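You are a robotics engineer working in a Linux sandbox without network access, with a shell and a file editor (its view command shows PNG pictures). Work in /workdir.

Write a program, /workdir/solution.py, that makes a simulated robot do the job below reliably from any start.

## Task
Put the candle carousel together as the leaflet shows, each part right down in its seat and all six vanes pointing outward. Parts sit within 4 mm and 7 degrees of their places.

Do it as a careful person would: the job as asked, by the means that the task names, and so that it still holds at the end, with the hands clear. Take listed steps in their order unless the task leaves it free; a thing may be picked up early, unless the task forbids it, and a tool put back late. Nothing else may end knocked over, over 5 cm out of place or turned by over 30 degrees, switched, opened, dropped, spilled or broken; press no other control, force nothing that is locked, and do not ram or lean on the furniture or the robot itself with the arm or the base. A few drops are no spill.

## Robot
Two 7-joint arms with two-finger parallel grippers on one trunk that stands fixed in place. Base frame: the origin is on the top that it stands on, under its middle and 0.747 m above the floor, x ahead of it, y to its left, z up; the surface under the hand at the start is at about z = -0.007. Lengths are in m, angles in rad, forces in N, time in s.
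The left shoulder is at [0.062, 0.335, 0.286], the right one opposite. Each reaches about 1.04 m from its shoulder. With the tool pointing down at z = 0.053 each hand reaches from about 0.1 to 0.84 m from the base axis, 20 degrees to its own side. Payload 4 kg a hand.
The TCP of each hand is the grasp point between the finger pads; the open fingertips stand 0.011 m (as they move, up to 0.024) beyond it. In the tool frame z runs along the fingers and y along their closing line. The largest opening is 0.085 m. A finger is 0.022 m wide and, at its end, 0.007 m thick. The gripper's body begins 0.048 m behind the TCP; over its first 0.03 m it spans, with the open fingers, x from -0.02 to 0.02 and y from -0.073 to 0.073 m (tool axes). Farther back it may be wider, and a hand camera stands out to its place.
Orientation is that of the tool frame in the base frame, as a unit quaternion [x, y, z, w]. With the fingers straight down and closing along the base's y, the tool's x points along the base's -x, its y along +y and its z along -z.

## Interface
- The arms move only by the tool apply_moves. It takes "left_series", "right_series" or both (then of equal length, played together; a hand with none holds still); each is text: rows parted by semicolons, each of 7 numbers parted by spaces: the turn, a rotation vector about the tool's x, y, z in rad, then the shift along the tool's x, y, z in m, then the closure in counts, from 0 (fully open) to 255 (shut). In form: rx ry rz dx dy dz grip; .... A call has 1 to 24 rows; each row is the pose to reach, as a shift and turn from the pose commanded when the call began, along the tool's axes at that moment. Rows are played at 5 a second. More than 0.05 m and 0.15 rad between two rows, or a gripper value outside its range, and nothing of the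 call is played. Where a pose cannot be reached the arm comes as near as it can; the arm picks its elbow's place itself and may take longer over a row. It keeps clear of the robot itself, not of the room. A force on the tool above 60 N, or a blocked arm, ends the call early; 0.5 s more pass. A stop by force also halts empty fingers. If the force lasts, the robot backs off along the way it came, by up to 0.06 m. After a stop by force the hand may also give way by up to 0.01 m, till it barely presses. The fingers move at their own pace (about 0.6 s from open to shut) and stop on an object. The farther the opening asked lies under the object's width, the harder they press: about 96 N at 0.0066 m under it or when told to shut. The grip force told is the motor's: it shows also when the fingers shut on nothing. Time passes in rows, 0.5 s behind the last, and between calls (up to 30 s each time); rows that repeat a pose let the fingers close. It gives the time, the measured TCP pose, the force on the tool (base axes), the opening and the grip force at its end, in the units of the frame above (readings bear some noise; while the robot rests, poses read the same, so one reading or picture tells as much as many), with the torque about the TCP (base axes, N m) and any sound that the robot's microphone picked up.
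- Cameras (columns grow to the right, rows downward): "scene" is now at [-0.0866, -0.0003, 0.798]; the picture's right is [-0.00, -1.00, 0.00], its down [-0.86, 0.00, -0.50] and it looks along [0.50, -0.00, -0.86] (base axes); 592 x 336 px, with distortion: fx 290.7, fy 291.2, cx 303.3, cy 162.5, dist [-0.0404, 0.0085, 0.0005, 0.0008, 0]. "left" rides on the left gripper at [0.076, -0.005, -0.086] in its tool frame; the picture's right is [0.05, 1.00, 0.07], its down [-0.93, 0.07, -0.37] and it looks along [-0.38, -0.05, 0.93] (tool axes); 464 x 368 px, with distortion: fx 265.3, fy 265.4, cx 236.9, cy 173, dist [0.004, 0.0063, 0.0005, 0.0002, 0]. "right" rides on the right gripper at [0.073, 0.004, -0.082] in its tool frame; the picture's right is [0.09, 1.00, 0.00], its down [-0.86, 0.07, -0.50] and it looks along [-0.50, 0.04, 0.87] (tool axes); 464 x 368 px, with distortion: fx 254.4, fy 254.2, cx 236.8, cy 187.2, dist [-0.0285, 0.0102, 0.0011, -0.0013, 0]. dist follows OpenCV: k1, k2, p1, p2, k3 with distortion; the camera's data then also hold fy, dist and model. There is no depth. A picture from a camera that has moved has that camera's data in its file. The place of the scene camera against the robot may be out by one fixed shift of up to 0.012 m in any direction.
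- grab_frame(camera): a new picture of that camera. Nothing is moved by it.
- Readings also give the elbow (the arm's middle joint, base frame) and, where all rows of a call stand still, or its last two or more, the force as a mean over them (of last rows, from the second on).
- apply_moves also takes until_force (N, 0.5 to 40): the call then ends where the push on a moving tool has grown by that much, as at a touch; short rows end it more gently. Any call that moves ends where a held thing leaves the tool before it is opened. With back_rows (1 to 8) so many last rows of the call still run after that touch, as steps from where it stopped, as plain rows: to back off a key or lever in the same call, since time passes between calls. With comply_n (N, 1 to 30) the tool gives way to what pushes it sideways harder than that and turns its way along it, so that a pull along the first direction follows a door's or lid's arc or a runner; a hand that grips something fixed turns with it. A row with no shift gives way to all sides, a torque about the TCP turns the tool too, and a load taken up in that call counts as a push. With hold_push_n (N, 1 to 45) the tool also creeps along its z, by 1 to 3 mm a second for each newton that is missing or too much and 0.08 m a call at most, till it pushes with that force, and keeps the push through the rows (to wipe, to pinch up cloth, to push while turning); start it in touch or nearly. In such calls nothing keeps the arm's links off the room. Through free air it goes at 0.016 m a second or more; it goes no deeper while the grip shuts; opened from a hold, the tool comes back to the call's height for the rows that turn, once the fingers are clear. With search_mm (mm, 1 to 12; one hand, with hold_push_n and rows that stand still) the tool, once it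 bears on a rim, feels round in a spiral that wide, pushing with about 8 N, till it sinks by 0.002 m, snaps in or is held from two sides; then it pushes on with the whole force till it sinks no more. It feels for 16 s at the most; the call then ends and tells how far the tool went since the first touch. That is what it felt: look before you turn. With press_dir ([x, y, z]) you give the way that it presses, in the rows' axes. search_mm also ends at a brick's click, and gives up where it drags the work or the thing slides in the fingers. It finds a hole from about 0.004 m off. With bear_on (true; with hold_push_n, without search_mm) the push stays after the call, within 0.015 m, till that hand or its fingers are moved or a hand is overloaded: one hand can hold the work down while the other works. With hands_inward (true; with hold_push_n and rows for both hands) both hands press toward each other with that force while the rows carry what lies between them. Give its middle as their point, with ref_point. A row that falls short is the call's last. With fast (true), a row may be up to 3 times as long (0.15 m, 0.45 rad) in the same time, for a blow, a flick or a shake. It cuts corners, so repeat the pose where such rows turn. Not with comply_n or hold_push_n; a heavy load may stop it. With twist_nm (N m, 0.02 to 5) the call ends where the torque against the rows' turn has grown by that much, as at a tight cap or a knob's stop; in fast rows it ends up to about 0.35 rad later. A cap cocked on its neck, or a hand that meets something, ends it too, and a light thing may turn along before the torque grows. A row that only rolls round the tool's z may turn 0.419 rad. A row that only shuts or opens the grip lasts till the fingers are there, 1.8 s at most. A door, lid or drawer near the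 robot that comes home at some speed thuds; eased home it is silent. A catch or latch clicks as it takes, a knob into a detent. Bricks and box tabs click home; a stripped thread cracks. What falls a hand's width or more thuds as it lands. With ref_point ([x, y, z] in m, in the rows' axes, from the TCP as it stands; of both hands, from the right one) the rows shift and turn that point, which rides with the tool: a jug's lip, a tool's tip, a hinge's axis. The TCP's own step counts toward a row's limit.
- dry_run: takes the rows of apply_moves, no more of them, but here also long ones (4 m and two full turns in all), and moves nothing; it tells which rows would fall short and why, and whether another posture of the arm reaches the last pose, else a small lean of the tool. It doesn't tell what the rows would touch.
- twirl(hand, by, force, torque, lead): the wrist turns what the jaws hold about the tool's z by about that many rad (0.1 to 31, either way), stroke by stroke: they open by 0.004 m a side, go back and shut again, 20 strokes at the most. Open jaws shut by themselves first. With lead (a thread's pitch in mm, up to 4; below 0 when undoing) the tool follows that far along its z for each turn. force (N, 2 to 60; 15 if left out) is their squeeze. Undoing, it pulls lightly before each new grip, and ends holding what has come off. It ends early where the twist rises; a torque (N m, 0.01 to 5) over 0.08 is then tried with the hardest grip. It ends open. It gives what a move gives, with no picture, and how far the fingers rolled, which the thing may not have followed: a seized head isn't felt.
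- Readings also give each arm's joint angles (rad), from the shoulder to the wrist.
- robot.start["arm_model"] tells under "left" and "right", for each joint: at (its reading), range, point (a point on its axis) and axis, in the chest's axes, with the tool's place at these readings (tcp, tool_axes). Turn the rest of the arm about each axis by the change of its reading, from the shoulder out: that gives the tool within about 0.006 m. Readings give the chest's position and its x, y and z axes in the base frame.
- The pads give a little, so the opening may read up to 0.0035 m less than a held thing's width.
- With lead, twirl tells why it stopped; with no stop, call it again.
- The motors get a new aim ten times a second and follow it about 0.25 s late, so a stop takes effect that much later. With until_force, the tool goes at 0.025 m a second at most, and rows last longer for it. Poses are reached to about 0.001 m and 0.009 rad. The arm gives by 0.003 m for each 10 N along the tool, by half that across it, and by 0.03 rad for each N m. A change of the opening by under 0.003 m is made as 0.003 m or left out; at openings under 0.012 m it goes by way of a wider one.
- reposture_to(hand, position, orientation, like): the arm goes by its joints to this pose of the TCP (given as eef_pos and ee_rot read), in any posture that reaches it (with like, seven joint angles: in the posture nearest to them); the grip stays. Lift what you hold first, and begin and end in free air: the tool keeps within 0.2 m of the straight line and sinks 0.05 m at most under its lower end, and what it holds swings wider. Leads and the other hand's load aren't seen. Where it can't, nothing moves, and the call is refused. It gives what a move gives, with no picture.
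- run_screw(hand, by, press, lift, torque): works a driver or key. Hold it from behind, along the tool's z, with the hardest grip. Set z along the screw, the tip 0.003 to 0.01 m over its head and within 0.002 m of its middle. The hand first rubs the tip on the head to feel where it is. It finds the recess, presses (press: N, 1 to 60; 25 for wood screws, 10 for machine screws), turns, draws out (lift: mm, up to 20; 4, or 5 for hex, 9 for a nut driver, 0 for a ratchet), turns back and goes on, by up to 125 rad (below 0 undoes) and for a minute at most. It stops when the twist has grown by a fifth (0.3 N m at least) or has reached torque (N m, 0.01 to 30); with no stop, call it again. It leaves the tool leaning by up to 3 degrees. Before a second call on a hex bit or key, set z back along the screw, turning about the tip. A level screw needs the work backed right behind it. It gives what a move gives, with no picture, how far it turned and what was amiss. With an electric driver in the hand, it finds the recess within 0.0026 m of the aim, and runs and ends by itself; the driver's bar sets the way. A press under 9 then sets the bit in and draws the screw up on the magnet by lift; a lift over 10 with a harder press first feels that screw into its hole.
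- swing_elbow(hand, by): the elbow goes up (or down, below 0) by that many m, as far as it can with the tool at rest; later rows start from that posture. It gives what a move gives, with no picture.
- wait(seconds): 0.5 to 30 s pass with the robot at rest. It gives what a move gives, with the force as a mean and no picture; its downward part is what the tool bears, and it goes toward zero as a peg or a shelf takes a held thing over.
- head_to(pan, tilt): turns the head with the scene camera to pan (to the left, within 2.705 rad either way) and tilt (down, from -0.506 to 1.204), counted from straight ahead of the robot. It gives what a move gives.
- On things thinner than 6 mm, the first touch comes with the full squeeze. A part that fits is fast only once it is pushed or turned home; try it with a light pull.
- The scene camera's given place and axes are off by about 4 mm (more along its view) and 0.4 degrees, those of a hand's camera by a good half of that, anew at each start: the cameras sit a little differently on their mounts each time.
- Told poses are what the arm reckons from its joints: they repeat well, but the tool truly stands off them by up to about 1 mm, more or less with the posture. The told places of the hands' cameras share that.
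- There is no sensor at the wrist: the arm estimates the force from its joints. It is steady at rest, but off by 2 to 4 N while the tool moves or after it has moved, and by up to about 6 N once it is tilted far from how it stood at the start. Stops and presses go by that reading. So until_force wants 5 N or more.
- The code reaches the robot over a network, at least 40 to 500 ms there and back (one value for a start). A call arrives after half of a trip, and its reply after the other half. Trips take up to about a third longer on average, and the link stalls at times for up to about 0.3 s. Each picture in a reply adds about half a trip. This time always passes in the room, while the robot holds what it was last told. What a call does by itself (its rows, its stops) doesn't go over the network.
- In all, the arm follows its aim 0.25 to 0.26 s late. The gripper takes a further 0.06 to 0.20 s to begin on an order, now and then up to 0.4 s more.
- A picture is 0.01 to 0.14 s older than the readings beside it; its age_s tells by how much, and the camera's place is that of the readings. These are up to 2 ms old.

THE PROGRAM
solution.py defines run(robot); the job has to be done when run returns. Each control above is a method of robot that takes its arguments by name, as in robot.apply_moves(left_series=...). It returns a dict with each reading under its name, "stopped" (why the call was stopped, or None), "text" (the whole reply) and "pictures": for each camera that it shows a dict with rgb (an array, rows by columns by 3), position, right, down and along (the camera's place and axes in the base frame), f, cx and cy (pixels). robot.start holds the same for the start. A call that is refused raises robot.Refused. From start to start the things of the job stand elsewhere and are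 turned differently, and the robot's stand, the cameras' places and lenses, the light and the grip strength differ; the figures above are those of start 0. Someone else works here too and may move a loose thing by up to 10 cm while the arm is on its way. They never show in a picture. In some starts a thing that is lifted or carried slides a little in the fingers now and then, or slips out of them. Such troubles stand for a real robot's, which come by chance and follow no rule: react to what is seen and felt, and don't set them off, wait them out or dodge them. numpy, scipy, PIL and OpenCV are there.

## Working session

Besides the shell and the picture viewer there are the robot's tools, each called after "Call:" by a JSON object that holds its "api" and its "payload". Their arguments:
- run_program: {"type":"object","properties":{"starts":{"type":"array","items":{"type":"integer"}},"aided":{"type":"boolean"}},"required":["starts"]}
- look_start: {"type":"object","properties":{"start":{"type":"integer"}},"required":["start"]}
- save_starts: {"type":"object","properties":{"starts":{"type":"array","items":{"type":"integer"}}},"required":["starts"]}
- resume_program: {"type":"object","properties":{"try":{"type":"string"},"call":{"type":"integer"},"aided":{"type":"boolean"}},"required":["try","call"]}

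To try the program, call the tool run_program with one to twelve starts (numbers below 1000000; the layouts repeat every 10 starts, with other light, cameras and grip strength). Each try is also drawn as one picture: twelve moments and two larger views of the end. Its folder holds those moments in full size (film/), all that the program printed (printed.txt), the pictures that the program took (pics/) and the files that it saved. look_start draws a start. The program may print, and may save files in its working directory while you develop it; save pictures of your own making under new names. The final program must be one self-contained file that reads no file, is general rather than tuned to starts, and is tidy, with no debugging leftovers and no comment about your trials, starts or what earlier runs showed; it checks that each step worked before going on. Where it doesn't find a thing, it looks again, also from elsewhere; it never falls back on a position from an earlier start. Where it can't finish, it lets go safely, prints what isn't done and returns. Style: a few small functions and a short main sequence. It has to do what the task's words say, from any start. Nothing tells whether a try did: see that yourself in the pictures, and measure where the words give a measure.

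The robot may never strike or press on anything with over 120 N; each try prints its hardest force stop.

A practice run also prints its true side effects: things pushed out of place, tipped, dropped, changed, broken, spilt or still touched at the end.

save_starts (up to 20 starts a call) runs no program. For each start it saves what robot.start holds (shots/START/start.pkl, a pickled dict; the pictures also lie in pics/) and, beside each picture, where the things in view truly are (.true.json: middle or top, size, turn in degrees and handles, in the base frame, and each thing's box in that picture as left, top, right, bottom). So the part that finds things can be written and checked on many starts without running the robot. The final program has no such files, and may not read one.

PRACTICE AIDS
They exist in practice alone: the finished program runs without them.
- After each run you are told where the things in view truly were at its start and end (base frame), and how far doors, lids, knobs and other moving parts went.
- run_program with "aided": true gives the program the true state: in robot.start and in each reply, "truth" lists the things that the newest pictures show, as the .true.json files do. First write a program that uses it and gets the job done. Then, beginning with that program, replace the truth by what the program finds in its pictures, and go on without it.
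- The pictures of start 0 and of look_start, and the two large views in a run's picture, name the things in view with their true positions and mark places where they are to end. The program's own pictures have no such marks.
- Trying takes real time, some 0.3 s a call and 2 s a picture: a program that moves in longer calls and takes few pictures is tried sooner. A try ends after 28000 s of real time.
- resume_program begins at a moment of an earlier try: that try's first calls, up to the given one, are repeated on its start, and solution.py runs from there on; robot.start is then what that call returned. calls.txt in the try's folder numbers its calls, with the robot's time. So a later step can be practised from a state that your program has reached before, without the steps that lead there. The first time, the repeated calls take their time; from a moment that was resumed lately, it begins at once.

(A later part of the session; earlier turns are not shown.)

```bash
cd /workdir && cat src/40_search.py src/50_arm.py
```

```text
# ---------------------------------------------------------------- finding by colour and shape

# log(red / green), log(blue / green) and a fifth of the log brightness, each less that of the grey gripper
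COLOURS = {"table": [(-0.29, 0.12, 0.26), (-0.16, 0.22, 0.26), (-0.08, 0.28, 0.26), (-0.14, 0.08, 0.26),
                     (-0.14, 0.04, 0.02), (-0.05, 0.12, 0.02)],
           "green": [(-0.48, -0.35, 0.06)], "white": [(0.01, -0.02, 0.29), (0.01, -0.02, 0.14)],
           "red": [(0.9, 0.15, 0.09), (0.82, -0.28, 0.09), (1.3, 0.3, 0.12)],
           "pale": [(0.12, -0.21, 0.32), (0.08, -0.32, 0.22)], "wood": [(0.35, -0.28, 0.22), (0.34, -0.4, 0.1)]}


def tint(view, colour, known=()):
    """For each pixel, how surely it has the colour and how much it counts beside the known things."""
    logs = np.log(np.float32(view.rgb) + 10) @ np.float32([[1, 0, 1 / 15], [-1, -1, 1 / 15], [0, 1, 1 / 15]])
    logs -= np.median(logs[ndimage.binary_erosion(view.cover(view.hand, 0), iterations=8)], 0)
    near = {name: np.min([cv2.subtract(logs, (*c, 0)) ** 2 @ np.ones(3, np.float32) for c in shades], 0) ** -2
            for name, shades in COLOURS.items()}
    sure = near[colour] / sum(near.values())
    weight = 1 - np.float32(view.cover(view.hand, 3))
    if colour == "white":
        weight *= np.clip((logs[..., 2] - 0.13) / 0.06, 0.1, 1)
    for body in known:
        cover = view.cover(body, 1)
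        sure[cover] *= sure[cover] * (KINDS[body.name].colour != colour)
        weight[cover] *= 0.25 + 0.75 * sure[cover]
    return view, np.dstack([sure * weight, weight])


def sample(view, layers, points):
    """Mean of the layers over each row of points."""
    uv = np.rint(view.project(points)).astype(np.int32)
    height, width = layers.shape[:2]
    padded = np.pad(layers, ((1, 1), (1, 1), (0, 0)))
    return padded[np.clip(uv[..., 1], -1, height) + 1, np.clip(uv[..., 0], -1, width) + 1].mean(1)


def share(tints, points, unseen=0):
    """For each row of points, the share of the colour among what the views show there."""
    sure, seen = sum(sample(*t, points) for t in tints).T
    return (sure + 0.3 * unseen) / (seen + 0.3)


def likeness(body, tints):
    """How fully the body's silhouettes have its colour, less how much of it lies around them."""
    sums = np.zeros((2, 2))
    for view, layers in tints:
        inside, near, far = (view.cover(body, grow) for grow in (0, 1, 5))
        sums += [layers[part].sum(0) / (part.sum() + 20) for part in (inside, far & ~near)]
    return sums[0, 0] / (sums[0, 1] + 0.1) - (sums[1, 0] + 0.1) / (sums[1, 1] + 0.1)


def bare_table(views, height):
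    """A grid of points 5 mm apart at the table's height, and which of them show the bare top."""
    grid = np.dstack(np.meshgrid(np.arange(-0.1, 1.1, 5 * MM), np.arange(-0.8, 0.6, 5 * MM), height))
    blue = share([tint(v, "table") for v in views], grid.reshape(-1, 1, 3)).reshape(grid.shape[:2]) > 0.6
    labels, _ = ndimage.label(ndimage.binary_opening(blue, iterations=2))
    return grid, np.uint8(labels == 1 + np.bincount(labels.ravel(), minlength=2)[1:].argmax())


def table_spots(views, height):
    grid, bare = bare_table(views, height)
    check(bare.any(), "the table is not found")
    return grid[cv2.fillConvexPoly(bare, cv2.convexHull(cv2.findNonZero(bare)), 1) > 0]


def free_spot(views, height):
    """The spot in easy reach that has the most bare table around it."""
    grid, bare = bare_table(views, height)
    handy = (abs(np.linalg.norm((grid - SHOULDER)[..., :2], axis=2) - 0.5) < 0.12) & (grid[..., 0] > 0.27)
    return grid[handy][ndimage.distance_transform_edt(bare)[handy].argmax()]


def rest_poses(name, size):
    """The ways a part can rest on the plane z = 0, with its middle over the origin."""
    for k, down in enumerate(KINDS[name].downs):
        T = aligning(unit(np.array(down)), -UP)
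        x, y, _ = moved(T, SHAPES[name].cloud(-1, 0)).mean(0)
        racked = 8.6 * MM * (name == "vane" and k == 0)
        yield pose(np.multiply((-x, -y, racked - moved(T, SHAPES[name].corners)[:, 2].min()), size)) @ T


def guesses(body, spots, tints, count):
    """The likeliest poses, apart from each other, of a body that rests as it does now."""
    width = max(2 * MM, 0.02 * np.ptp(body.shape.corners))
    core, rim = body.shape.cloud(-1, 0), body.shape.cloud(width, 3 * width)
    core, rim = body.world(core[:150]), body.world(rim[~body.shape.hides(rim, body.local(UP))][:150])

    def ranked(poses, points):
        score = share(tints, moved(poses, core[:points])) - 0.6 * share(tints, moved(poses, rim[:points]), 1)
        return poses[np.argsort(-score)]

    places = spots[share(tints, (spots + core.mean(0))[:, None]) > 0.25]
    turns = around(36)[:36 // KINDS[body.name].symmetry if body.T[2, 2] > 0.999 else 36]
    poses = placings(places[::1 + len(places) * len(turns) // 30000], turns)
    poses = ranked(ranked(poses, 12)[:2500], 80)
    nearby = placings(box(*[(-4, -2, 0, 2, 4)] * 2, [0]) * width / 2, np.radians([-6, -3, 0, 3, 6]))
    for _ in range(count):
        if len(poses):
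            yield ranked(poses[0] @ nearby, 150)[0] @ body.T
            poses = poses[np.linalg.norm(poses[:, :2, 3] - poses[0, :2, 3], axis=1) > 0.02]


def find(name, size, spots, views, known, count=1):
    """The best matches for a part among all that is not known yet."""
    tints, found = [tint(v, KINDS[name].colour, known) for v in views], []
    reaches = (10, 7) * (np.ptp(SHAPES[name].corners) > 0.17).item() + (5, 4, 3, 2)
    for rest in rest_poses(name, size):
        for T in guesses(Body(SHAPES[name], rest, size, name), spots, tints, 1 if name == "base" else 2 * count + 1):
            for turn in around(24)[:12 if name == "base" else 1]:
                body = Body(SHAPES[name], T @ yawed(turn), size, name)
                support = fit(body, views, (4, 4, 1, 0, 0, 5), known, reaches=reaches)
                body.dbg = (likeness(body, tints), support)  # dev
                found.append((likeness(body, tints) * support ** 0.5, body))
    best = []
    for score, body in sorted(found, key=lambda f: -f[0]):
        if score > KINDS[name].least and not any(overlap(body, other) for other in best + list(known)):
            best.append(body)
    print("found", name, *[f"{(b.at / MM).round()}{np.round(b.dbg, 2)}{np.degrees(np.arccos(b.T[2, 2].clip(-1, 1))):.0f}" for b in best[:count + 1]])  # dev
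    return best[:count]


def overlap(one, other):
    return (other.distance(one.world(one.shape.cloud(-1, 0))) < 2 * MM).mean() > 0.15 or (
        one.name == other.name and np.linalg.norm((one.middle - other.middle)[:2]) < 0.012)
# ---------------------------------------------------------------- the arm

SHOULDER = np.array([0.06, -0.33, 0.286])
UPPER_ARM, FOREARM, WRIST_TO_TCP = 0.421, 0.314, 0.31
FINGERS_DOWN = pose(turn=(np.pi, 0, 0))


def wrist_of(poses):
    return poses[..., :3, 3] - WRIST_TO_TCP * poses[..., :3, 2] - SHOULDER


def within_reach(poses):
    """The poses, drawn in on their level as far as the arm needs it."""
    wrist, poses = wrist_of(poses), poses.copy()
    level, most = wrist * [1, 1, 0], np.sqrt(np.maximum(0.71 ** 2 - wrist[..., 2:] ** 2, 0.04))
    poses[..., :3, 3] -= unit(level) * np.maximum(np.linalg.norm(level, axis=-1, keepdims=True) - most, 0)
    return poses


def joints(poses):
    """For each tool pose, the joint angles that reach it with the elbow up."""
    wrist = wrist_of(poses)
    span, bearing = np.linalg.norm(wrist, axis=1), np.arctan2(wrist[:, 1], wrist[:, 0])
    elbow = np.arccos(np.clip((span ** 2 - UPPER_ARM ** 2 - FOREARM ** 2) / (2 * UPPER_ARM * FOREARM), -1, 1))
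    shoulder = np.arccos(wrist[:, 2] / span) - np.arctan2(np.sin(elbow), UPPER_ARM / FOREARM + np.cos(elbow))
    tool = Rotation.from_euler("ZY", np.c_[bearing, shoulder + elbow]).inv().as_matrix() @ poses[:, :3, :3]
    roll = np.arctan(tool[:, 1, 2] / (tool[:, 0, 2] + 1e-9))
    tool = Rotation.from_rotvec(-roll[:, None] * UP).as_matrix() @ tool
    bend, twist = np.arctan2(tool[:, 0, 2], tool[:, 2, 2]), np.arctan2(tool[:, 1, 0], -tool[:, 1, 1])
    return np.c_[bearing, shoulder, 0 * roll, elbow, -roll, bend, twist]


def tool_pose(angles):
    """The tool pose at these joint angles."""
    (bearing, shoulder, _, elbow, roll, bend, twist), T = angles, pose(SHOULDER)
    for turn, lean, length in ((bearing, shoulder, UPPER_ARM), (0, elbow, FOREARM), (-roll, bend, WRIST_TO_TCP)):
        T = T @ yawed(turn) @ pose(turn=(0, lean, 0)) @ pose(UP * length)
    return T @ yawed(np.pi - twist)


def strain(poses):
    """For each tool pose, a cost that grows steeply near the limits of the arm."""
    span, (bend, twist) = np.linalg.norm(wrist_of(poses), axis=1), abs(joints(poses)[:, 5:]).T
    excess = [(span - 0.7) / 0.012, (0.3 - span) / 0.02, (bend - 1.85) / 0.12, (twist - 2.8) / 0.2, twist / 8]
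    return (np.maximum(excess, 0) ** 2).sum(0) + 200 * ((span > 0.732) | (span < 0.25) | (bend > 2.03))


def forearm_points(poses):
    """For each tool pose, points on the lower half of the forearm."""
    bearing, shoulder, _, elbow = joints(poses).T[:4]
    turns = Rotation.from_euler("ZY", np.c_[bearing, shoulder + elbow]).as_matrix()
    points = lathe(*[(z, 50) for z in range(-160, 41, 20)], sides=12) * MM
    return points @ turns.transpose(0, 2, 1) + (wrist_of(poses) + SHOULDER)[:, None]


class Arm:
    """The right arm. `aim` is the pose commanded last, `T` the measured one."""

    def __init__(self, robot):
        self.robot, self.reply, self.closure, self.mount = robot, robot.start, 0, np.eye(4)
        self.aim = self.T
        self.camera = inv(self.T) @ camera_pose(robot.start["pictures"]["right"])

    @property
    def T(self):
        return pose(self.reply["right_eef_pos"], Rotation.from_quat(self.reply["right_ee_rot"]).as_rotvec())

    @property
    def gap(self):
        return self.reply["right_finger_gap"]

    def look(self):
        picture = self.robot.grab_frame(camera="right")["pictures"]["right"]
        dev_picture(self, picture)  # dev
        return View(picture, self.mount, Body(hand_shape(round(self.gap / MM)), camera_pose(picture) @ inv(self.camera)))

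    def follow(self, path, **options):
        """Plays poses as rows; gives the reason if the robot stopped on the way."""
        for first in range(0, len(path), 22):
            rows = [inv(self.aim) @ T for T in path[first:first + 22]]
            series = ";".join(" ".join(f"{v:.5f}" for v in (*turn_of(r), *r[:3, 3])) + f" {self.closure}" for r in rows)
            self.reply = self.robot.apply_moves(right_series=series, **options)
            self.aim = self.aim @ rows[-1]
            dev_move(self, options)  # dev
            if self.reply["stopped"] or apart(self.aim, self.T) > 5 * MM:
                self.aim = self.T
                return self.reply["stopped"]

    def move(self, goal, step=0.04, **options):
        way = inv(self.aim) @ goal
        count = 1 + int(max(np.linalg.norm(way[:3, 3]) / step, np.linalg.norm(turn_of(way)) / 0.14))
        shares = np.arange(1, count + 1) / count
        return self.follow([self.aim @ pose(way[:3, 3] * k, turn_of(way) * k) for k in shares], **options)

    def swing(self, goal, splits=2):
        """Goes through free air by the joints, into the posture with the elbow up; if need be in stages."""
        angles = joints(np.array([self.aim, goal])).clip(-3, 3)
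        try:
            self.reply = self.robot.reposture_to(hand="right", position=goal[:3, 3].tolist(), like=angles[1].tolist(),
                                                 orientation=Rotation.from_matrix(goal[:3, :3]).as_quat().tolist())
        except self.robot.Refused:
            print("REFUSED", splits, joints(goal[None]))  # dev
            if not splits:
                return self.move(goal)
            halfway = tool_pose(angles.mean(0))
            halfway[2, 3] = max(self.aim[2, 3], goal[2, 3]) + 0.02
            return self.swing(within_reach(halfway), splits - 1) or self.swing(goal, splits - 1)
        self.aim = self.T if self.reply["stopped"] else goal
        dev_move(self, "swing")  # dev
        return self.reply["stopped"]

    def jaws(self, gap):
        self.closure = int(np.clip(255 * (1 - gap / 0.0852), 0, 255))
        self.follow([self.aim])

    def aimed(self, eye, target):
        """The tool pose from which the camera looks at a target, with the picture's top outward."""
        along = unit(np.subtract(target, eye))
        right = unit(np.cross(along, (eye - SHOULDER) * [1, 1, 0]))
        camera = pose(eye)
        camera[:3, :3] = np.c_[right, np.cross(along, right), along]
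        return camera @ inv(self.camera)


def park_left_hand(robot):
    start = Rotation.from_quat(robot.start["left_ee_rot"])
    x, y, z = start.inv().apply(np.subtract((0.35, 0.55, 0.35), robot.start["left_eef_pos"]))
    robot.apply_moves(left_series=";".join(f"0 0 0 {x * k:.4f} {y * k:.4f} {z * k:.4f} 0" for k in np.linspace(0, 1, 20)))
```

```bash
cd /workdir && cat src/60_plan.py
```

```text
# ---------------------------------------------------------------- choosing a grasp

# Where the pads take each part (mm), its width there, how far the fingertips reach past that point, how far
# they open to let go, and how the hand is turned about the part's z and then about its x (degrees).
Hold = collections.namedtuple("Hold", "point width reach slack yaw roll", defaults=(8, 0, 0))
HOLDS = {
    "turntable": [Hold((0, 0, 112), 11.5, 16, 28), Hold((0, 0, 60), 11.5, 14, 28)],
    "fir": [Hold((0, 0, 12), 26.5, 6), Hold((0, 0, 12), 26.5, 3.5)],
    "snowman": [Hold((0, 0, 12), 24.6, 6), Hold((0, 0, 12), 24.6, 3.5)],
    "candle": [Hold((0, 0, 42), 12.8, 16, 16), Hold((0, 0, 42), 12.8, -3, 16)],
    "post": [Hold((0, 0, 90), 17, 18, 16), Hold((0, 0, 72), 16, 0, 16)],
    "beam": [Hold((x, 0, 5.5), 25, 3.5, 20) for x in (0, -30, 30, -55, 55)],
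    "hub": [Hold((0, 0, 14), 55.6, 9, 28, 90)],
    "vane": [Hold((x, 0, 5.6), width, 3.6, 8, yaw, roll) for yaw in (0, 180)
             for x, width, roll in ((13, 9.6, 0), (24, 11.3, 90), (24, 11.3, -90))],
}
# Holds on a vane's peg and across the edges of its stem, good for carrying it but not for seating it.
ROUGH_HOLDS = {"vane": [Hold((0, 0, -7), 7.7, 5, yaw=yaw, roll=180) for yaw in (90, -90)]
               + [Hold((16, 0, 5.6), 12.4, 3.6, roll=roll) for roll in np.degrees(around(16))]}
# What may point down when a vane is let go, so that it settles the right way up or at least on its side.
LAYINGS = {"vane": [(0.1, 0.35, -0.93), (0.05, 0.65, -0.76), (-0.1, 1, 0), (0, 1, 0.15), (0.1, 1, 0.3)]}
TOO_COSTLY = 40
Plan = collections.namedtuple("Plan", "cost part tool hold goal spin", defaults=[TOO_COSTLY] + [None] * 5)


class Room:
    """A map of the heights around a place, for judging how near the hand comes to things."""

    def __init__(self, centre, bodies, table):
        self.centre, self.tall = centre, [b for b in bodies if b.name in ("robot", "leaflet")]
        tops = [np.full((800, 800), table + 2.2 * MM, np.float32)]
        solids = [b.world(s) for b in bodies for s in b.shape.solids if b not in self.tall]
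        for corners in sorted(solids, key=lambda c: c[:, 2].max()):
            cv2.fillConvexPoly(tops[0], cv2.convexHull(self.cells(corners)), corners[:, 2].max())
        for grow in (2, 2, 4, 6, 10):
            tops.append(cv2.dilate(tops[-1], cv2.getStructuringElement(cv2.MORPH_ELLIPSE, (2 * grow + 1,) * 2)))
        self.tops = np.dstack(tops)

    def cells(self, points):
        return np.int32((points[:, :2] - self.centre[:2]) / MM + 400.5)

    def crowding(self, hand, T, forearm):
        points, few = (np.vstack([moved(T, hand.skin(spacing)), forearm]) for spacing in (6 * MM, 0.04))
        (x, y), z = self.cells(points).clip(0, 799).T, points[:, 2]
        headroom = np.minimum(0.2 * (z - z.min()) - 1.5 * MM, 8 * MM)
        gaps = np.array([body.distance(few).min() for body in self.tall])
        return (((z - headroom)[:, None] < self.tops[y, x]).any(0) @ [50, 3, 1.5, 0.8, 0.3, 0.1]
                + sum(8 * np.maximum(1 - gaps / 0.05, 0) ** 2 + 50 * (gaps < 0)))

    def costs(self, gap_mm, poses, failed):
        """For each tool pose, how awkward it is to come down to it; poses like the failed ones cost more."""
        cost = strain(poses) + 0.2 * (strain(raised(poses, 0.06)) + strain(within_reach(raised(poses, 0.18))))
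        for T in failed:
            cost += 5 * np.exp(-(((poses - T) * [1, 1, 1, 20]) ** 2).sum((1, 2)))
        hand, forearms = hand_shape(round(gap_mm), camera=True), forearm_points(poses)
        for k in np.flatnonzero(cost < TOO_COSTLY):
            cost[k] += self.crowding(hand, poses[k], forearms[k])
        return cost


def grasps_on(part, holds):
    """Tool poses in the part's frame that hold it; upright ones and earlier holds cost less."""
    for pitch, (rank, hold) in itertools.product(sorted(np.radians(range(-60, 61, 10)), key=abs), enumerate(holds)):
        lift = max(0, hold.reach * np.cos(pitch) + 11.5 * abs(np.sin(pitch)) + 2 - abs(hold.point[2]))
        tool = (pose(np.multiply(hold.point, MM * part.size), np.radians((hold.roll, 0, 0)))
                @ yawed(np.radians(180 + hold.yaw), UP * lift * MM) @ FINGERS_DOWN @ pose(turn=(0, pitch, 0))
                @ pose(UP * (hold.reach * MM - fingertip(hold.width * MM))))
        if min(Body(hand_shape(round(hold.width + 3), camera=True), tool).distance(part.shape.marks[::5] * part.size)) > 0:
            yield 2 * abs(pitch) + min(1.5 * rank, 4), tool, hold


def best_plan(part, holds, goals, bodies, table, failed):
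    """The roomiest way to take a part from where it lies to one of the goal poses."""
    spins = placings([(0, 0, 0)], around(KINDS[part.name].symmetry))
    ends, best = np.vstack([goal @ spins for goal in goals]), Plan()
    here, there = Room(part.at, bodies, table), Room(goals[0][:3, 3], bodies, table)
    for cost, tool, hold in grasps_on(part, holds):
        taking = cost + here.costs(hold.width + 16, part.T @ spins @ tool, failed)
        if taking.min() < best.cost:
            total = taking.min() + there.costs(hold.width + hold.slack, ends @ tool, failed) + 8 * (1 - ends[:, 2, 2])
            first, (goal, last) = spins[taking.argmin()], divmod(total.argmin(), len(spins))
            if total.min() < best.cost:
                best = Plan(total.min(), part, first @ tool, hold, goal, spins[last] @ inv(first))
    return best


def layings(part, spot, downs):
    """Poses of a part just over a spot on the table, with one of its directions pointing down."""
    tilts = [aligning(unit(np.array(down)), -UP) for down in downs]
    heights = [2 * MM - moved(tilt, part.shape.corners * part.size)[:, 2].min() for tilt in tilts]
    return np.vstack([placings([spot + UP * height], around(12)) @ tilt for tilt, height in zip(tilts, heights)])
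```

```bash
cd /workdir && cat src/70_job.py
```

```text
# ---------------------------------------------------------------- what is where

STANDING, FREE = (3, 3, 0.7, 0, 0, 4), (3, 3, 1, 2, 2, 4)

# In the leaflet's order: what carries each part, its seats there (mm), and how far it slides down into them.
Seating = collections.namedtuple("Seating", "carrier seats stroke")
ON_PEGS = Seating("turntable", [pose((x, y, 7.6)) for x, y in PEGS], 9.6)
SEATINGS = {
    "turntable": Seating("base", [pose((0, 0, 20.2))], 20.8),
    "fir": ON_PEGS, "snowman": ON_PEGS,
    "candle": Seating("base", [pose((x, y, 19.2)) for x, y in CUPS], 12.2),
    "post": Seating("base", [pose((x, y, 17.5)) for x, y in SOCKETS], 13.5),
    "beam": Seating("base", [pose((0, 0, 130))], 42.5),
    "hub": Seating("beam", [yawed(a, (0, 0, 23.5)) for a in around(24)[:4]], 19),
    "vane": Seating("hub", [yawed(a) @ pose((19.18, 0, 24.8)) for a in around(6)], 15.5),
}


class Scene:
    """The model of the table: all things on it, and which seat each seated part has."""

    def __init__(self):
        self.things, self.seated, self.size, self.table = fixtures(), {}, 1.0, -0.007

    def named(self, name):
        return [b for b in self.things if b.name == name]

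    def besides(self, body):
        return [b for b in self.things if b is not body]

    def loose(self):
        return [b for b in self.things if b.name in SEATINGS and b not in self.seated]

    def undone(self):
        done = collections.Counter(b.name for b in self.seated)
        return [name for name in SEATINGS for _ in range(KINDS[name].count - done[name])]

    def free_seats(self, name):
        taken = [index for b, index in self.seated.items() if SEATINGS[b.name] is SEATINGS[name]]
        return [index for index in range(len(SEATINGS[name].seats)) if index not in taken]

    def seat_pose(self, name, index):
        seat = SEATINGS[name].seats[index]
        return self.named(SEATINGS[name].carrier)[0].T @ pose(seat[:3, 3] * MM * self.size, turn_of(seat))

    def shift(self, body, T):
        """Moves the model of a body, with all that is seated on it."""
        for part in self.seated:
            if SEATINGS[part.name].carrier == body.name:
                self.shift(part, T @ inv(body.T) @ part.T)
        body.T = T

    def measure(self, body, views, least=0.25):
        """Corrects the pose of the base or of a seated part; tells whether it is there."""
        others, plain = self.besides(body), body.posed(body.T)
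        jumped = nudged(plain, min(views, key=lambda v: np.linalg.norm(v.eye - body.at)), others)
        play = (2, 2, 0.5, 1, 1, 3) if body.name in ("hub", "vane") else STANDING
        supports = [fit(b, views, play, others, reaches=(4, 3, 3, 2, 2, 2)) - doubt for b, doubt in ((plain, 0), (jumped, 0.08))]
        dev_fit("seated" if least < 0.25 else "carrier", (plain, jumped)[np.argmax(supports)], body.T, views[-1], max(supports), supports[0])  # dev
        if max(supports) > least:
            self.shift(body, (plain, jumped)[np.argmax(supports)].T)
        return max(supports) > least

    def measure_spin(self, body, view):
        """Finds how the turntable or the hub is turned."""
        shape, count = (SHAPES["pegs"], 60) if body.name == "turntable" else (body.shape, 20)
        trials = [Body(shape, body.T @ yawed(np.radians(3 * (k - count / 2))), self.size) for k in range(count)]
        self.shift(body, max(trials, key=lambda b: fit(
            b, [view], (0, 0, 0, 0, 0, 2), self.besides(body) + [body.posed(b.T)], reaches=(2, 2))).T)

    def resemblance(self, body, view):
        return likeness(body, [tint(view, KINDS[body.name].colour, self.besides(body))])

    def measure_loose(self, part, views):
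        before = part.T
        support = fit(part, views, FREE if part.name == "vane" else STANDING, self.things)
        like = self.resemblance(part, views[-1])
        dev_fit("approach", part, before, views[-1], support, like)  # dev
        check(like > 0.05 and like + support > 0.5, f"the {part.name} is not where it was seen")
        if KINDS[part.name].symmetry == 36:
            part.T = part.T @ yawed(yaw_of(inv(part.T) @ before))

    def missed_in(self, view, held):
        """The loose parts that the view should show and does not."""
        near = [b for b in self.loose() if b is not held and np.linalg.norm((b.at - view.hand.at)[:2]) < 0.2]
        clear = [b for b in near if view.shows(b.world(b.shape.cloud(-1, 0)), self.besides(b)).mean() > 0.7]
        return [b for b in clear if self.resemblance(b, view) < 0.05 and fit(b.posed(b.T), [view], STANDING) < 0.25]


# ---------------------------------------------------------------- the job

# The camera's places for a look over the table.
SURVEY = [(0.45, -0.42), (0.68, -0.4), (0.68, -0.17), (0.48, -0.18), (0.42, 0.06), (0.24, 0.14), (0.22, -0.1)]

# For each attempt at a part, how far the camera's places are shifted for another look.
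RETRIES = [(0, 0), (0, 0)] + [(-0.05, 0.05), (0, -0.06), (-0.06, -0.03), (0, 0.06), (0, 0)] * 2

# Offsets (mm) at which a part that has landed on a rim is tried again; the first is along the camera's view.
PROBES = [(0, 0), (1.2, 0), (-1.2, 0), (2.4, 0), (0.4, 1), (0.4, -1), (-2.4, 0),
          (-0.8, 1.2), (-0.8, -1.2), (1.8, 1.3), (1.8, -1.3), (3.6, 0)]


class Job:
    """Takes the parts to their seats. `load` is the part in the hand, `in_hand` its pose in the tool frame."""

    def __init__(self, robot):
        self.arm, self.scene = Arm(robot), Scene()
        self.load, self.failed, self.wary = None, [], True

    def above_all(self, T):
        """The pose raised until the hand and its load pass over every part."""
        top = max([self.scene.table + 0.16] + [b.top for b in self.scene.seated])
        points = hand_shape(0, camera=True).corners
        if self.load:
            points = np.vstack([points, moved(self.in_hand, self.load.shape.corners * self.load.size)])
        return within_reach(raised(T, max(0, top + 0.035 - moved(T, points)[:, 2].min())))

    def travel(self, goal):
        """Goes up, across and down to a pose."""
        arm = self.arm
        legs = ((arm.move, self.above_all(arm.aim), 0.01), (arm.swing, self.above_all(goal), 0.01),
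                (functools.partial(arm.move, step=0.012), goal, 1e-4))
        for leg, (go, T, near) in enumerate(legs):
            if apart(T, arm.aim) > near:
                stopped = go(T)
                self.feel_load()
                check(not stopped, "the hand met something on its way")
                check(leg == 0 or apart(T, arm.T) < 0.02, "the hand does not get there")

    def feel_load(self):
        if self.load and self.arm.gap < 0.6 * self.hold.width * MM:
            self.load = None
            raise Trouble("it slipped out of the fingers")

    def look(self):
        """A new view, which also tells how the load now sits in the hand."""
        self.feel_load()
        view = self.arm.look()
        if self.load:
            self.load.T = track(self.origin, self.first_view, view)
            self.in_hand = inv(view.hand.T) @ self.load.T
            dev_save("in hand", self.load)  # dev
        return view

    def look_around(self):
        """A new view, in which the parts nearby must still be in their places."""
        view = self.look()
        missed = self.scene.missed_in(view, self.load)
        print(*[f"MISSED {b.name} p{DEV['n']}" for b in missed])  # dev
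        check(not (missed and self.wary), "a part has been moved")
        return view

    def look_down_at(self, goal):
        """A view from travelling height over the goal, with the fingers straight down."""
        self.travel(self.above_all(pose(goal[:3, 3]) @ aligning(goal[:3, 2], -UP) @ pose(turn=turn_of(goal))))
        return self.look_around()

    def survey(self, offset):
        arm, views = self.arm, []
        arm.move(within_reach(raised(self.above_all(arm.aim), 0.06)))
        if not self.load:
            arm.jaws(0.085)
        for x, y in np.add(SURVEY, offset):
            self.travel(arm.aimed((x, y, 0.48), (x, y, 0)))
            views.append(self.look())
        return views

    def calibrate(self, base):
        """Measures the parts' size, the table's height and the camera's mount on close views of the base."""
        views, trials = [], []
        for twist, pitch, height in ((-1.4, 0.5, 0.11), (-0.1, 0.1, 0.2), (1.1, -0.15, 0.15), (2.3, 0.5, 0.11)):
            self.travel(yawed(twist, base.at + UP * height) @ FINGERS_DOWN @ pose(turn=(0, pitch, 0)))
            views.append(self.look())
        for turn in around(6)[:3]:
            trial = base.posed(base.T @ yawed(turn))
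            fit(trial, views, (9, 9, 3, 0, 0, 9), reaches=range(24, 8, -2))
            for _ in range(3):
                support = fit(trial, views, (9, 9, 9, 0, 0, 5), reaches=np.repeat((10, 8, 6, 4, 3, 2), 2), calibrate=True)
                trials.append((support, trial.posed(trial.T), self.arm.mount.copy()))
                self.arm.mount[:] = np.eye(4)
        support, base, mount = max(trials, key=lambda t: t[0])
        print("calibrated", np.round([t[0] for t in trials], 2), round(base.size, 3), base.at / MM)  # dev
        check(support > 0.45, "the base is not where it was seen")
        self.scene.size, self.scene.table, self.arm.mount[:] = base.size, base.at[2], mount
        self.scene.things.append(base)

    def take_stock(self, offset):
        """Looks over the whole table and finds the base and all that is loose."""
        scene, views = self.scene, self.survey(offset)
        spots, known = table_spots(views, scene.table), scene.named("base")
        if not known or not scene.measure(known[0], views):
            found = find("base", scene.size, spots, views, fixtures())
            check(found, "the base is not found")
            if known:
                scene.shift(known[0], min(found[0].T @ placings([(0, 0, 0)], around(2)), key=lambda T: abs(T - known[0].T).sum()))
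            else:
                self.calibrate(found[0])
                spots[:, 2] = scene.table
        scene.things = [b for b in scene.things if b in scene.seated or b is self.load or b.name in ("robot", "base")]
        for name, kind in KINDS.items():
            missing = kind.count - len(scene.named(name))
            if missing > 0:
                scene.things += find(name, 1.0 if name == "leaflet" else scene.size, spots, views, scene.things, missing)

    def choose(self, parts, holds, goals):
        """The best plan for any of the parts; one on its side goes first, as it needs most room at its seat."""
        plans = [best_plan(b, holds, goals, self.scene.besides(b), self.scene.table, self.failed) for b in parts]
        print("  plan", np.round([p.cost for p in plans], 1))  # dev
        return min((p for p in plans if p.part), key=lambda p: p.cost + 25 * abs(p.part.T[2, 2]), default=None)

    def reach_for(self, plan):
        """Brings the open fingers around the part, measuring it on the way."""
        arm, scene, part = self.arm, self.scene, plan.part
        goal = part.T @ plan.tool
        self.failed.append(goal)
        views = [self.look_down_at(goal)]
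        scene.measure_loose(part, views)
        arm.closure = int(255 * (1 - (plan.hold.width * part.size + 16) / 85.2))
        self.travel(pose(way_out(goal) * (part.top + 0.045 - goal[2, 3])) @ part.T @ plan.tool)
        scene.measure_loose(part, views + [self.look_around()])
        goal = part.T @ plan.tool
        check(not arm.move(goal, until_force=6), "the fingers met something on their way down")
        check(apart(goal, arm.T) < 2.5 * MM, "the hand does not reach it")

    def grip(self, plan):
        """Shuts the fingers, measures how the part sits in them, and lifts it."""
        arm, part, width = self.arm, plan.part, plan.hold.width * MM * plan.part.size
        arm.jaws(0)
        print("  gap", arm.gap, round(width, 4), plan.hold)  # dev
        if abs(arm.gap - width) > 3.5 * MM:
            arm.jaws(max(arm.gap, width) + 0.012)
            raise Trouble("the fingers did not get it")
        self.failed.pop()
        view = arm.look()
        side = view.hand.T[:3, 1]
        part.T = pose(side * (side @ (view.hand.T - part.T @ plan.tool)[:3, 3])) @ part.T
        before = part.T  # dev
        fit(part, [view], (0.7, 0.3, 0.4, 0.3, 0.3, 0.7), axes=view.hand.T @ pose(UP * 0.01), reaches=(4, 3, 2, 2))
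        dev_fit("gripped", part, before, view, 0, 0, arm.T)  # dev
        self.load, self.in_hand, self.home = part, inv(view.hand.T) @ part.T, part.T
        self.origin, self.first_view, self.hold = part.posed(part.T), view, plan.hold
        arm.move(raised(arm.aim, 0.025), step=0.008)

    def pick(self, name):
        """Takes up a part for one of its free seats or, if no grasp suits any, to lay it down anew."""
        scene, free = self.scene, self.scene.free_seats(name)
        parts = [b for b in scene.loose() if b.name == name]
        check(parts, "none is found")
        if name == "hub":
            scene.measure_spin(parts[0], self.look_down_at(pose(parts[0].at) @ FINGERS_DOWN))
        plan = self.choose(parts, HOLDS[name], [scene.seat_pose(name, i) for i in free])
        if not plan:
            return self.pick_to_lay_down(parts)
        self.reach_for(plan)
        self.grip(plan)
        self.seat, self.spin = free[plan.goal], plan.spin

    def pick_to_lay_down(self, parts):
        """Takes up a part to lay it on a better face in a free spot or, failing that, just to bring it there."""
        part, spot = parts[0], free_spot(self.survey((0, 0)), self.scene.table)
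        holds = HOLDS[part.name] + ROUGH_HOLDS.get(part.name, [])
        homes = layings(part, spot, LAYINGS.get(part.name, [-UP]))
        plan = self.choose(parts, holds, homes)
        if not plan:
            others, table = self.scene.besides(part), self.scene.table
            homes = [T for T in layings(part, spot, [-part.T[2, :3]])
                     if best_plan(part.posed(T), holds, homes, others, table, []).cost < 25]
            plan = homes and self.choose([part], holds, homes)
        check(plan, "there is no room to take it")
        self.reach_for(plan)
        self.grip(plan)
        self.seat, self.home = None, homes[plan.goal] @ plan.spin

    def carrying(self, T, height=0.0):
        """The tool pose that holds the load at some height over a pose."""
        return raised(T, height) @ inv(self.in_hand)

    def sink(self, seat):
        """Lowers the load into a seat, feeling around wherever it lands on a rim; tells if it got there."""
        arm, level, turn = self.arm, np.inf, 0
        while turn < len(PROBES):
            aim = pose(moved(yawed(yaw_of(arm.aim)), np.r_[PROBES[turn], 0] * MM)) @ seat
            if turn:
                arm.follow([raised(arm.aim, 3 * MM), self.carrying(aim, level + 3 * MM)])
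            arm.move(self.carrying(aim, -7 * MM), until_force=7)
            self.feel_load()
            short = (arm.T @ self.in_hand - seat)[2, 3]
            print("  PUSH", self.load.name, turn, ((arm.T @ self.in_hand - seat)[:3, 3] / MM).round(1))  # dev
            if short < 3 * MM:
                return short > -4.5 * MM
            if short < level - 2 * MM:
                seat, level, turn = aim, short, 0
            turn += 1
        return False

    def let_go(self):
        arm, self.load = self.arm, None
        arm.jaws(arm.gap + self.hold.slack * MM)
        arm.move(pose(way_out(arm.aim) * 0.03) @ arm.aim, step=0.01)
        arm.move(self.above_all(arm.aim))
        arm.jaws(0.085)

    def set_down(self):
        self.travel(self.carrying(self.home, 0.035))
        self.arm.move(self.carrying(self.home), until_force=7)
        self.let_go()

    def target(self):
        return self.scene.seat_pose(self.origin.name, self.seat) @ self.spin

    def line_up(self, carrier, height):
        """Measures the load and what will carry it in one view, and holds the load over its seat."""
        for _ in range(2):
            check(self.scene.measure(carrier, [self.look()]), f"the {carrier.name} is not where it was seen")
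            self.arm.move(self.carrying(self.target(), height), until_force=7)

    def place(self):
        if self.seat is None:
            self.set_down()
            raise Trouble("it had to be laid down anew")
        scene, seating = self.scene, SEATINGS[self.load.name]
        stroke = seating.stroke * MM * scene.size
        view = self.look_down_at(self.carrying(self.target()))
        check(scene.measure(scene.named("base")[0], [view]), "the base is not where it was seen")
        self.travel(self.carrying(self.target(), stroke + 0.03))
        for _ in range(2):
            self.line_up(scene.named(seating.carrier)[0], stroke + 0.006)
            if self.sink(self.target()):
                return self.let_go()
            self.arm.move(raised(self.arm.aim, stroke + 0.02), step=0.008)
        self.failed.append(self.carrying(self.target()))
        self.set_down()
        raise Trouble("it does not go down into its seat")

    def confirm(self, part):
        """Looks whether the part has stayed in its seat, if need be from other sides."""
        for twist in (yaw_of(self.arm.aim), 0, -1.3, 1.3):
            view = self.look_down_at(yawed(twist, self.arm.aim[:3, 3]) @ FINGERS_DOWN)
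            if self.scene.measure(part, [view], least=0.2):
                return self.scene.measure_spin(part, view) if part.name == "turntable" else None
        del self.scene.seated[part]
        raise Trouble("it did not stay in its seat")

    def mount(self, name):
        """Seats one part; after any trouble it looks over the table anew and tries again."""
        for attempt, offset in enumerate(RETRIES):
            print("==", name, self.arm.reply["clock"])  # dev
            try:
                self.wary = not attempt
                if attempt or not self.scene.named("base"):
                    self.take_stock(offset)
                if not self.load:
                    self.pick(name)
                part = self.load
                self.place()
                part.T, self.scene.seated[part], self.wary = self.target(), self.seat, False
                return self.confirm(part)
            except Trouble as trouble:
                print(f"{name}: {trouble}")
        raise Trouble(f"the {name} could not be seated")

    def withdraw(self):
        """Sets down what the hand still holds and takes it clear."""
        if self.load:
            with contextlib.suppress(Trouble):
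                self.set_down()
        self.arm.move(within_reach(raised(self.above_all(self.arm.aim), 0.08)))
        self.arm.look()  # dev


def run(robot):
    park_left_hand(robot)
    job = Job(robot)
    try:
        for name in job.scene.undone():
            job.mount(name)
    except Trouble as trouble:
        print(f"Stopped: {trouble}. Not in place: {', '.join(job.scene.undone())}.")
    job.withdraw()
```

```bash
cd /workdir && cat dev/tail.py; cat dev/L.sh; cat dev/tr.py; cat dev/d.py; cat dev/show.py; cat dev/sub.py; cat dev/brief.py; ls runs | tail -30
```

```text
# dev helpers
import pickle, traceback
DEV = dict(n=0)
np.set_printoptions(precision=2, suppress=True, linewidth=200)
def dev_picture(arm, picture):
    DEV["n"] += 1
    pickle.dump(dict(picture={k: v for k, v in picture.items()}, T=arm.T, gap=arm.gap, truth=DEV.get("truth"), mount=arm.mount.copy(), camera=arm.camera), open("p%03d.pkl" % DEV["n"], "wb"))
def dev_move(arm, options):
    r = arm.reply; e = (arm.T[:3, 3] - arm.aim[:3, 3]) / MM
    print("      mv t=%.0f" % r["clock"], np.round(arm.T[:3, 3] / MM), "e", e.round(1), np.degrees(turn_of(arm.T @ inv(arm.aim))).round(1), "F", r["right_contact_force"], "gap %.1f" % (arm.gap / MM), np.round(r["right_joint angles"], 1), options or "", r["stopped"] or "", r.get("sound", "") or "")
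    if r["stopped"] and "until_force" not in options or "search_mm" in options: print("      mv TEXT", [l for l in r["text"].split("\n") if not l.startswith(("left_", "right_", "chest", "head", "clock"))])
def dev_fit(what, body, before, view, support, like, axes=None):
    R = np.eye(3) if axes is None else axes[:3, :3]
    print("  p%d" % DEV["n"], what, body.name, "q %.2f %.2f" % (support, like), ((body.at - before[:3, 3]) @ R / MM).round(1), (np.degrees(turn_of(body.T @ inv(before))) @ R).round(1))
    pickle.dump((DEV["n"], what, body.name, body.T, body.size, before), open("fits.pkl", "ab"))
def dev_track(part, slide, scores):
    print("  p%d" % DEV["n"], "in hand", part.name, "q %.2f %.2f" % tuple(scores), *(["SLIDE", slide] if slide.any() else []))
def dev_save(what, body):
    pickle.dump((DEV["n"], what, body.name, body.T, body.size, body.T), open("fits.pkl", "ab"))
_run = run
def run(robot):
    class R:
        def __getattr__(self, k): return getattr(robot, k)
        def grab_frame(self, **k):
            r = robot.grab_frame(**k); DEV["truth"] = r.get("truth"); return r
    try: _run(R())
    except Trouble as t: print("GAVE UP", t)
    except Exception: print(traceback.format_exc())
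    print('\n' * 700 + ' ' * 3000)
awk -v a="$2" -v b="$3" '/^== /{t=$3+0; on=(t>=a-1 && t<b-1)} on' runs/$1/printed.txt | grep -v '^\s*$' | sed -E 's/\[[-0-9. ]{26,}\]//; s/stopped in row [0-9]+ \(right hand\)://; s/, .press_dir.*\]//; s/ +/ /g' | cut -c1-${4:-150}
import sys,pickle,glob
d=glob.glob(f'runs/{sys.argv[1]}*/')[0]
for n in sys.argv[3:]:
    o=pickle.load(open(d+'p%03d.pkl'%int(n),'rb'))
    print(n,(o['T'][:3,3]*1000).round(1),[(t['name'][-6:],t['centre'],t['yaw'],t['foot_top_z']) for t in o['truth'] or [] if any(t['name'].endswith(k) for k in sys.argv[2].split(','))])
import glob,pickle,time,sys,os
exec(open('dev/shapefit.py').read())
for f in sorted(glob.glob('src/*.py')): exec(compile(open(f).read(),f,'exec'))
NAMES={'carousel base':'base','turntable':'turntable','toy fir':'fir','toy snowman':'snowman','turned post':'post','cross beam':'beam','small candle':'candle','vane hub':'hub','vane':'vane'}
def loadview(f,mount,gap,M):
    pic=list(pickle.load(open(f,'rb'))['pictures'].values())[0]
    v=View(pic,mount,None); v.hand=Body(hand_shape(round(gap/MM)),v.stated@inv(M)); v.name=f; return v
def data(st):
    D=f'runs/006_start{st}/'; M=mountof2(st); mount=np.eye(4); o=pickle.load(open(D+'start.pkl','rb'))
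    get=lambda n:[loadview(f,mount,0.085,M) for f in sorted(glob.glob(D+n+'*.pkl'))]
    bodies=[Body(SHAPES[NAMES[t['name']]],yawed(np.radians(t['yaw']),[*t['centre'][:2],t['foot_top_z'][0]]),1.0,NAMES[t['name']]) for t in o['truth'] if t['name'] in NAMES and t['name']!='vane']
    return get,mount,bodies,o['truth']
@functools.lru_cache(None)
def camof(run):
    o=pickle.load(open(glob.glob(f'runs/{run}*/')[0]+'p001.pkl','rb')); return o['camera'] if 'camera' in o else inv(o['T'])@View(o['picture'],np.eye(4),None).stated
def runview(run,n,mount=None):
    o=pickle.load(open(glob.glob(f'runs/{run}*/')[0]+'p%03d.pkl'%n,'rb'))
    v=View(o['picture'],o['mount'] if mount is None else mount,Body(hand_shape(round(o['gap']/MM)),o['T'])); v.hand.T=v.stated@inv(camof(run)); v.tool=o['T']; v.gap=o['gap']; v.name=str(n); return v
def runfits(run):
    f=open(glob.glob(f'runs/{run}*/')[0]+'fits.pkl','rb'); out=[]
    while 1:
        try: out.append(pickle.load(f))
        except EOFError: return out
def surveys(pattern):
    """(run, picture numbers, mount, size, table, truth) of each saved survey"""
    out=[]
    for d in sorted(glob.glob(f'runs/{pattern}*/')):
        if os.path.exists(d+'surveys.pkl'): out+=pickle.load(open(d+'surveys.pkl','rb')); continue
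        P=[pickle.load(open(f,'rb')) for f in sorted(glob.glob(d+'p[0-9]*.pkl'))]; res=[]
        hi=[abs(p['picture']['position'][2]-.48)<.003 for p in P]; k=0
        while k<len(P):
            if all(hi[k:k+7]) and k+7<=len(P):
                truth={(t['name'],*t['centre']):t for p in P[k:k+7] for t in p.get('truth') or []}
                res.append((d[5:-1],list(range(k+1,k+8)),P[-1]['mount'],list(truth.values()))); k+=7
            else: k+=1
        pickle.dump(res,open(d+'surveys.pkl','wb')); out+=res
    return out
def truebodies(truth):
    s=[t['size'][2] for t in truth if t['name']=='turntable'][0]/.1523
    return s,[Body(SHAPES[NAMES[t['name']]],yawed(np.radians(t['yaw']),[*t['centre'][:2],t['foot_top_z'][0]]),s,NAMES[t['name']]) for t in truth if t['name'] in NAMES and t['name']!='vane']
# usage: show.py RUN cols k cropw,croph|0 n n n
exec(open('dev/d.py').read())
run,cols,k,crop=sys.argv[1:5]; F=runfits(run); ims=[]
for n in map(int,sys.argv[5:]):
    v=runview(run,n); bs={}
    for f in F:
        if f[0]==n: bs[f[2]]=Body(SHAPES[f[2]],f[3],f[4],f[2])
    bs=list(bs.values())
    c=None if crop=='0' else tuple(map(int,crop.split(',')))
    if c and len(c)==4:
        im=overlay(v,bs,float(k)); K=float(k); im=im[int(c[1]*K):int(c[3]*K),int(c[0]*K):int(c[2]*K)]
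    else: im=overlay(v,bs,float(k),c if bs else None)
    im=np.ascontiguousarray(im); cv2.putText(im,str(n),(3,16),0,.6,(255,255,0),2); ims.append(im)
grid(ims,int(cols),'v/s.png')
def sub(f,a,b):
    s=open(f).read(); assert s.count(a)==1,(f,a,s.count(a)); open(f,'w').write(s.replace(a,b))
import sys,glob,re
for d in sorted(glob.glob(f'runs/{sys.argv[1]}*/')):
    print('\n#',d,end=' ')
    for l in open(d+'printed.txt'):
        l=l.rstrip()
        if 'SLIDE' in l: print(' S'+re.sub(r' +',',',l[l.rindex('[')+1:-1].strip()),end=''); continue
        if l.startswith('calibrated'): print(' size',l.split(']')[1].split()[0],end=''); continue
        if not l.strip() or ' mv ' in l or l.startswith(('found','  gap','  SEARCH')) or re.match(r'  p\d',l): continue
        if l.startswith('=='): w=l.split(); print(f' |{w[1][:4]}@{float(w[2]):.0f}',end='')
        elif l.startswith('  PUSH'): w=l.split('[')[1].strip(']').split(); print(' '+w[2],end='')
        elif l.startswith('  plan'):
            c=sum(map(float,l.split('[')[1].strip(']').split()))
            if c>3: print(f' cost{c:.0f}',end='')
        else: print(' <'+l.strip()[:100]+'>',end='')
    print()
011_start56
011_start58
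013_start1005
013_start1025
013_start54
013_start55
013_start56
013_start58
014_start55
015_start55
016_start54
016_start55
016_start64
016_start74
017_start100
017_start101
017_start102
017_start103
017_start104
017_start105
017_start106
017_start107
017_start108
017_start109
017_start114
017_start115
018_start100
018_start115
019_start114
020_start114
```

```bash
cd /workdir && python dev/tr.py runs/017_start114 base 188 189 190 191 192 193 194 195 196 197 198 199 200 201 202 2>&1 | tail -20; bash dev/L.sh runs/017_start114 1150 1420 170 | head -120
```

```text
Traceback (most recent call last):
  File "/workdir/dev/tr.py", line 2, in <module>
    d=glob.glob(f'runs/{sys.argv[1]}*/')[0]
      ~~~~~~~~~~~~~~~~~~~~~~~~~~~~~~~~~~^^^
IndexError: list index out of rangeawk: fatal: cannot open file `runs/runs/017_start114/printed.txt' for reading: No such file or directory
```

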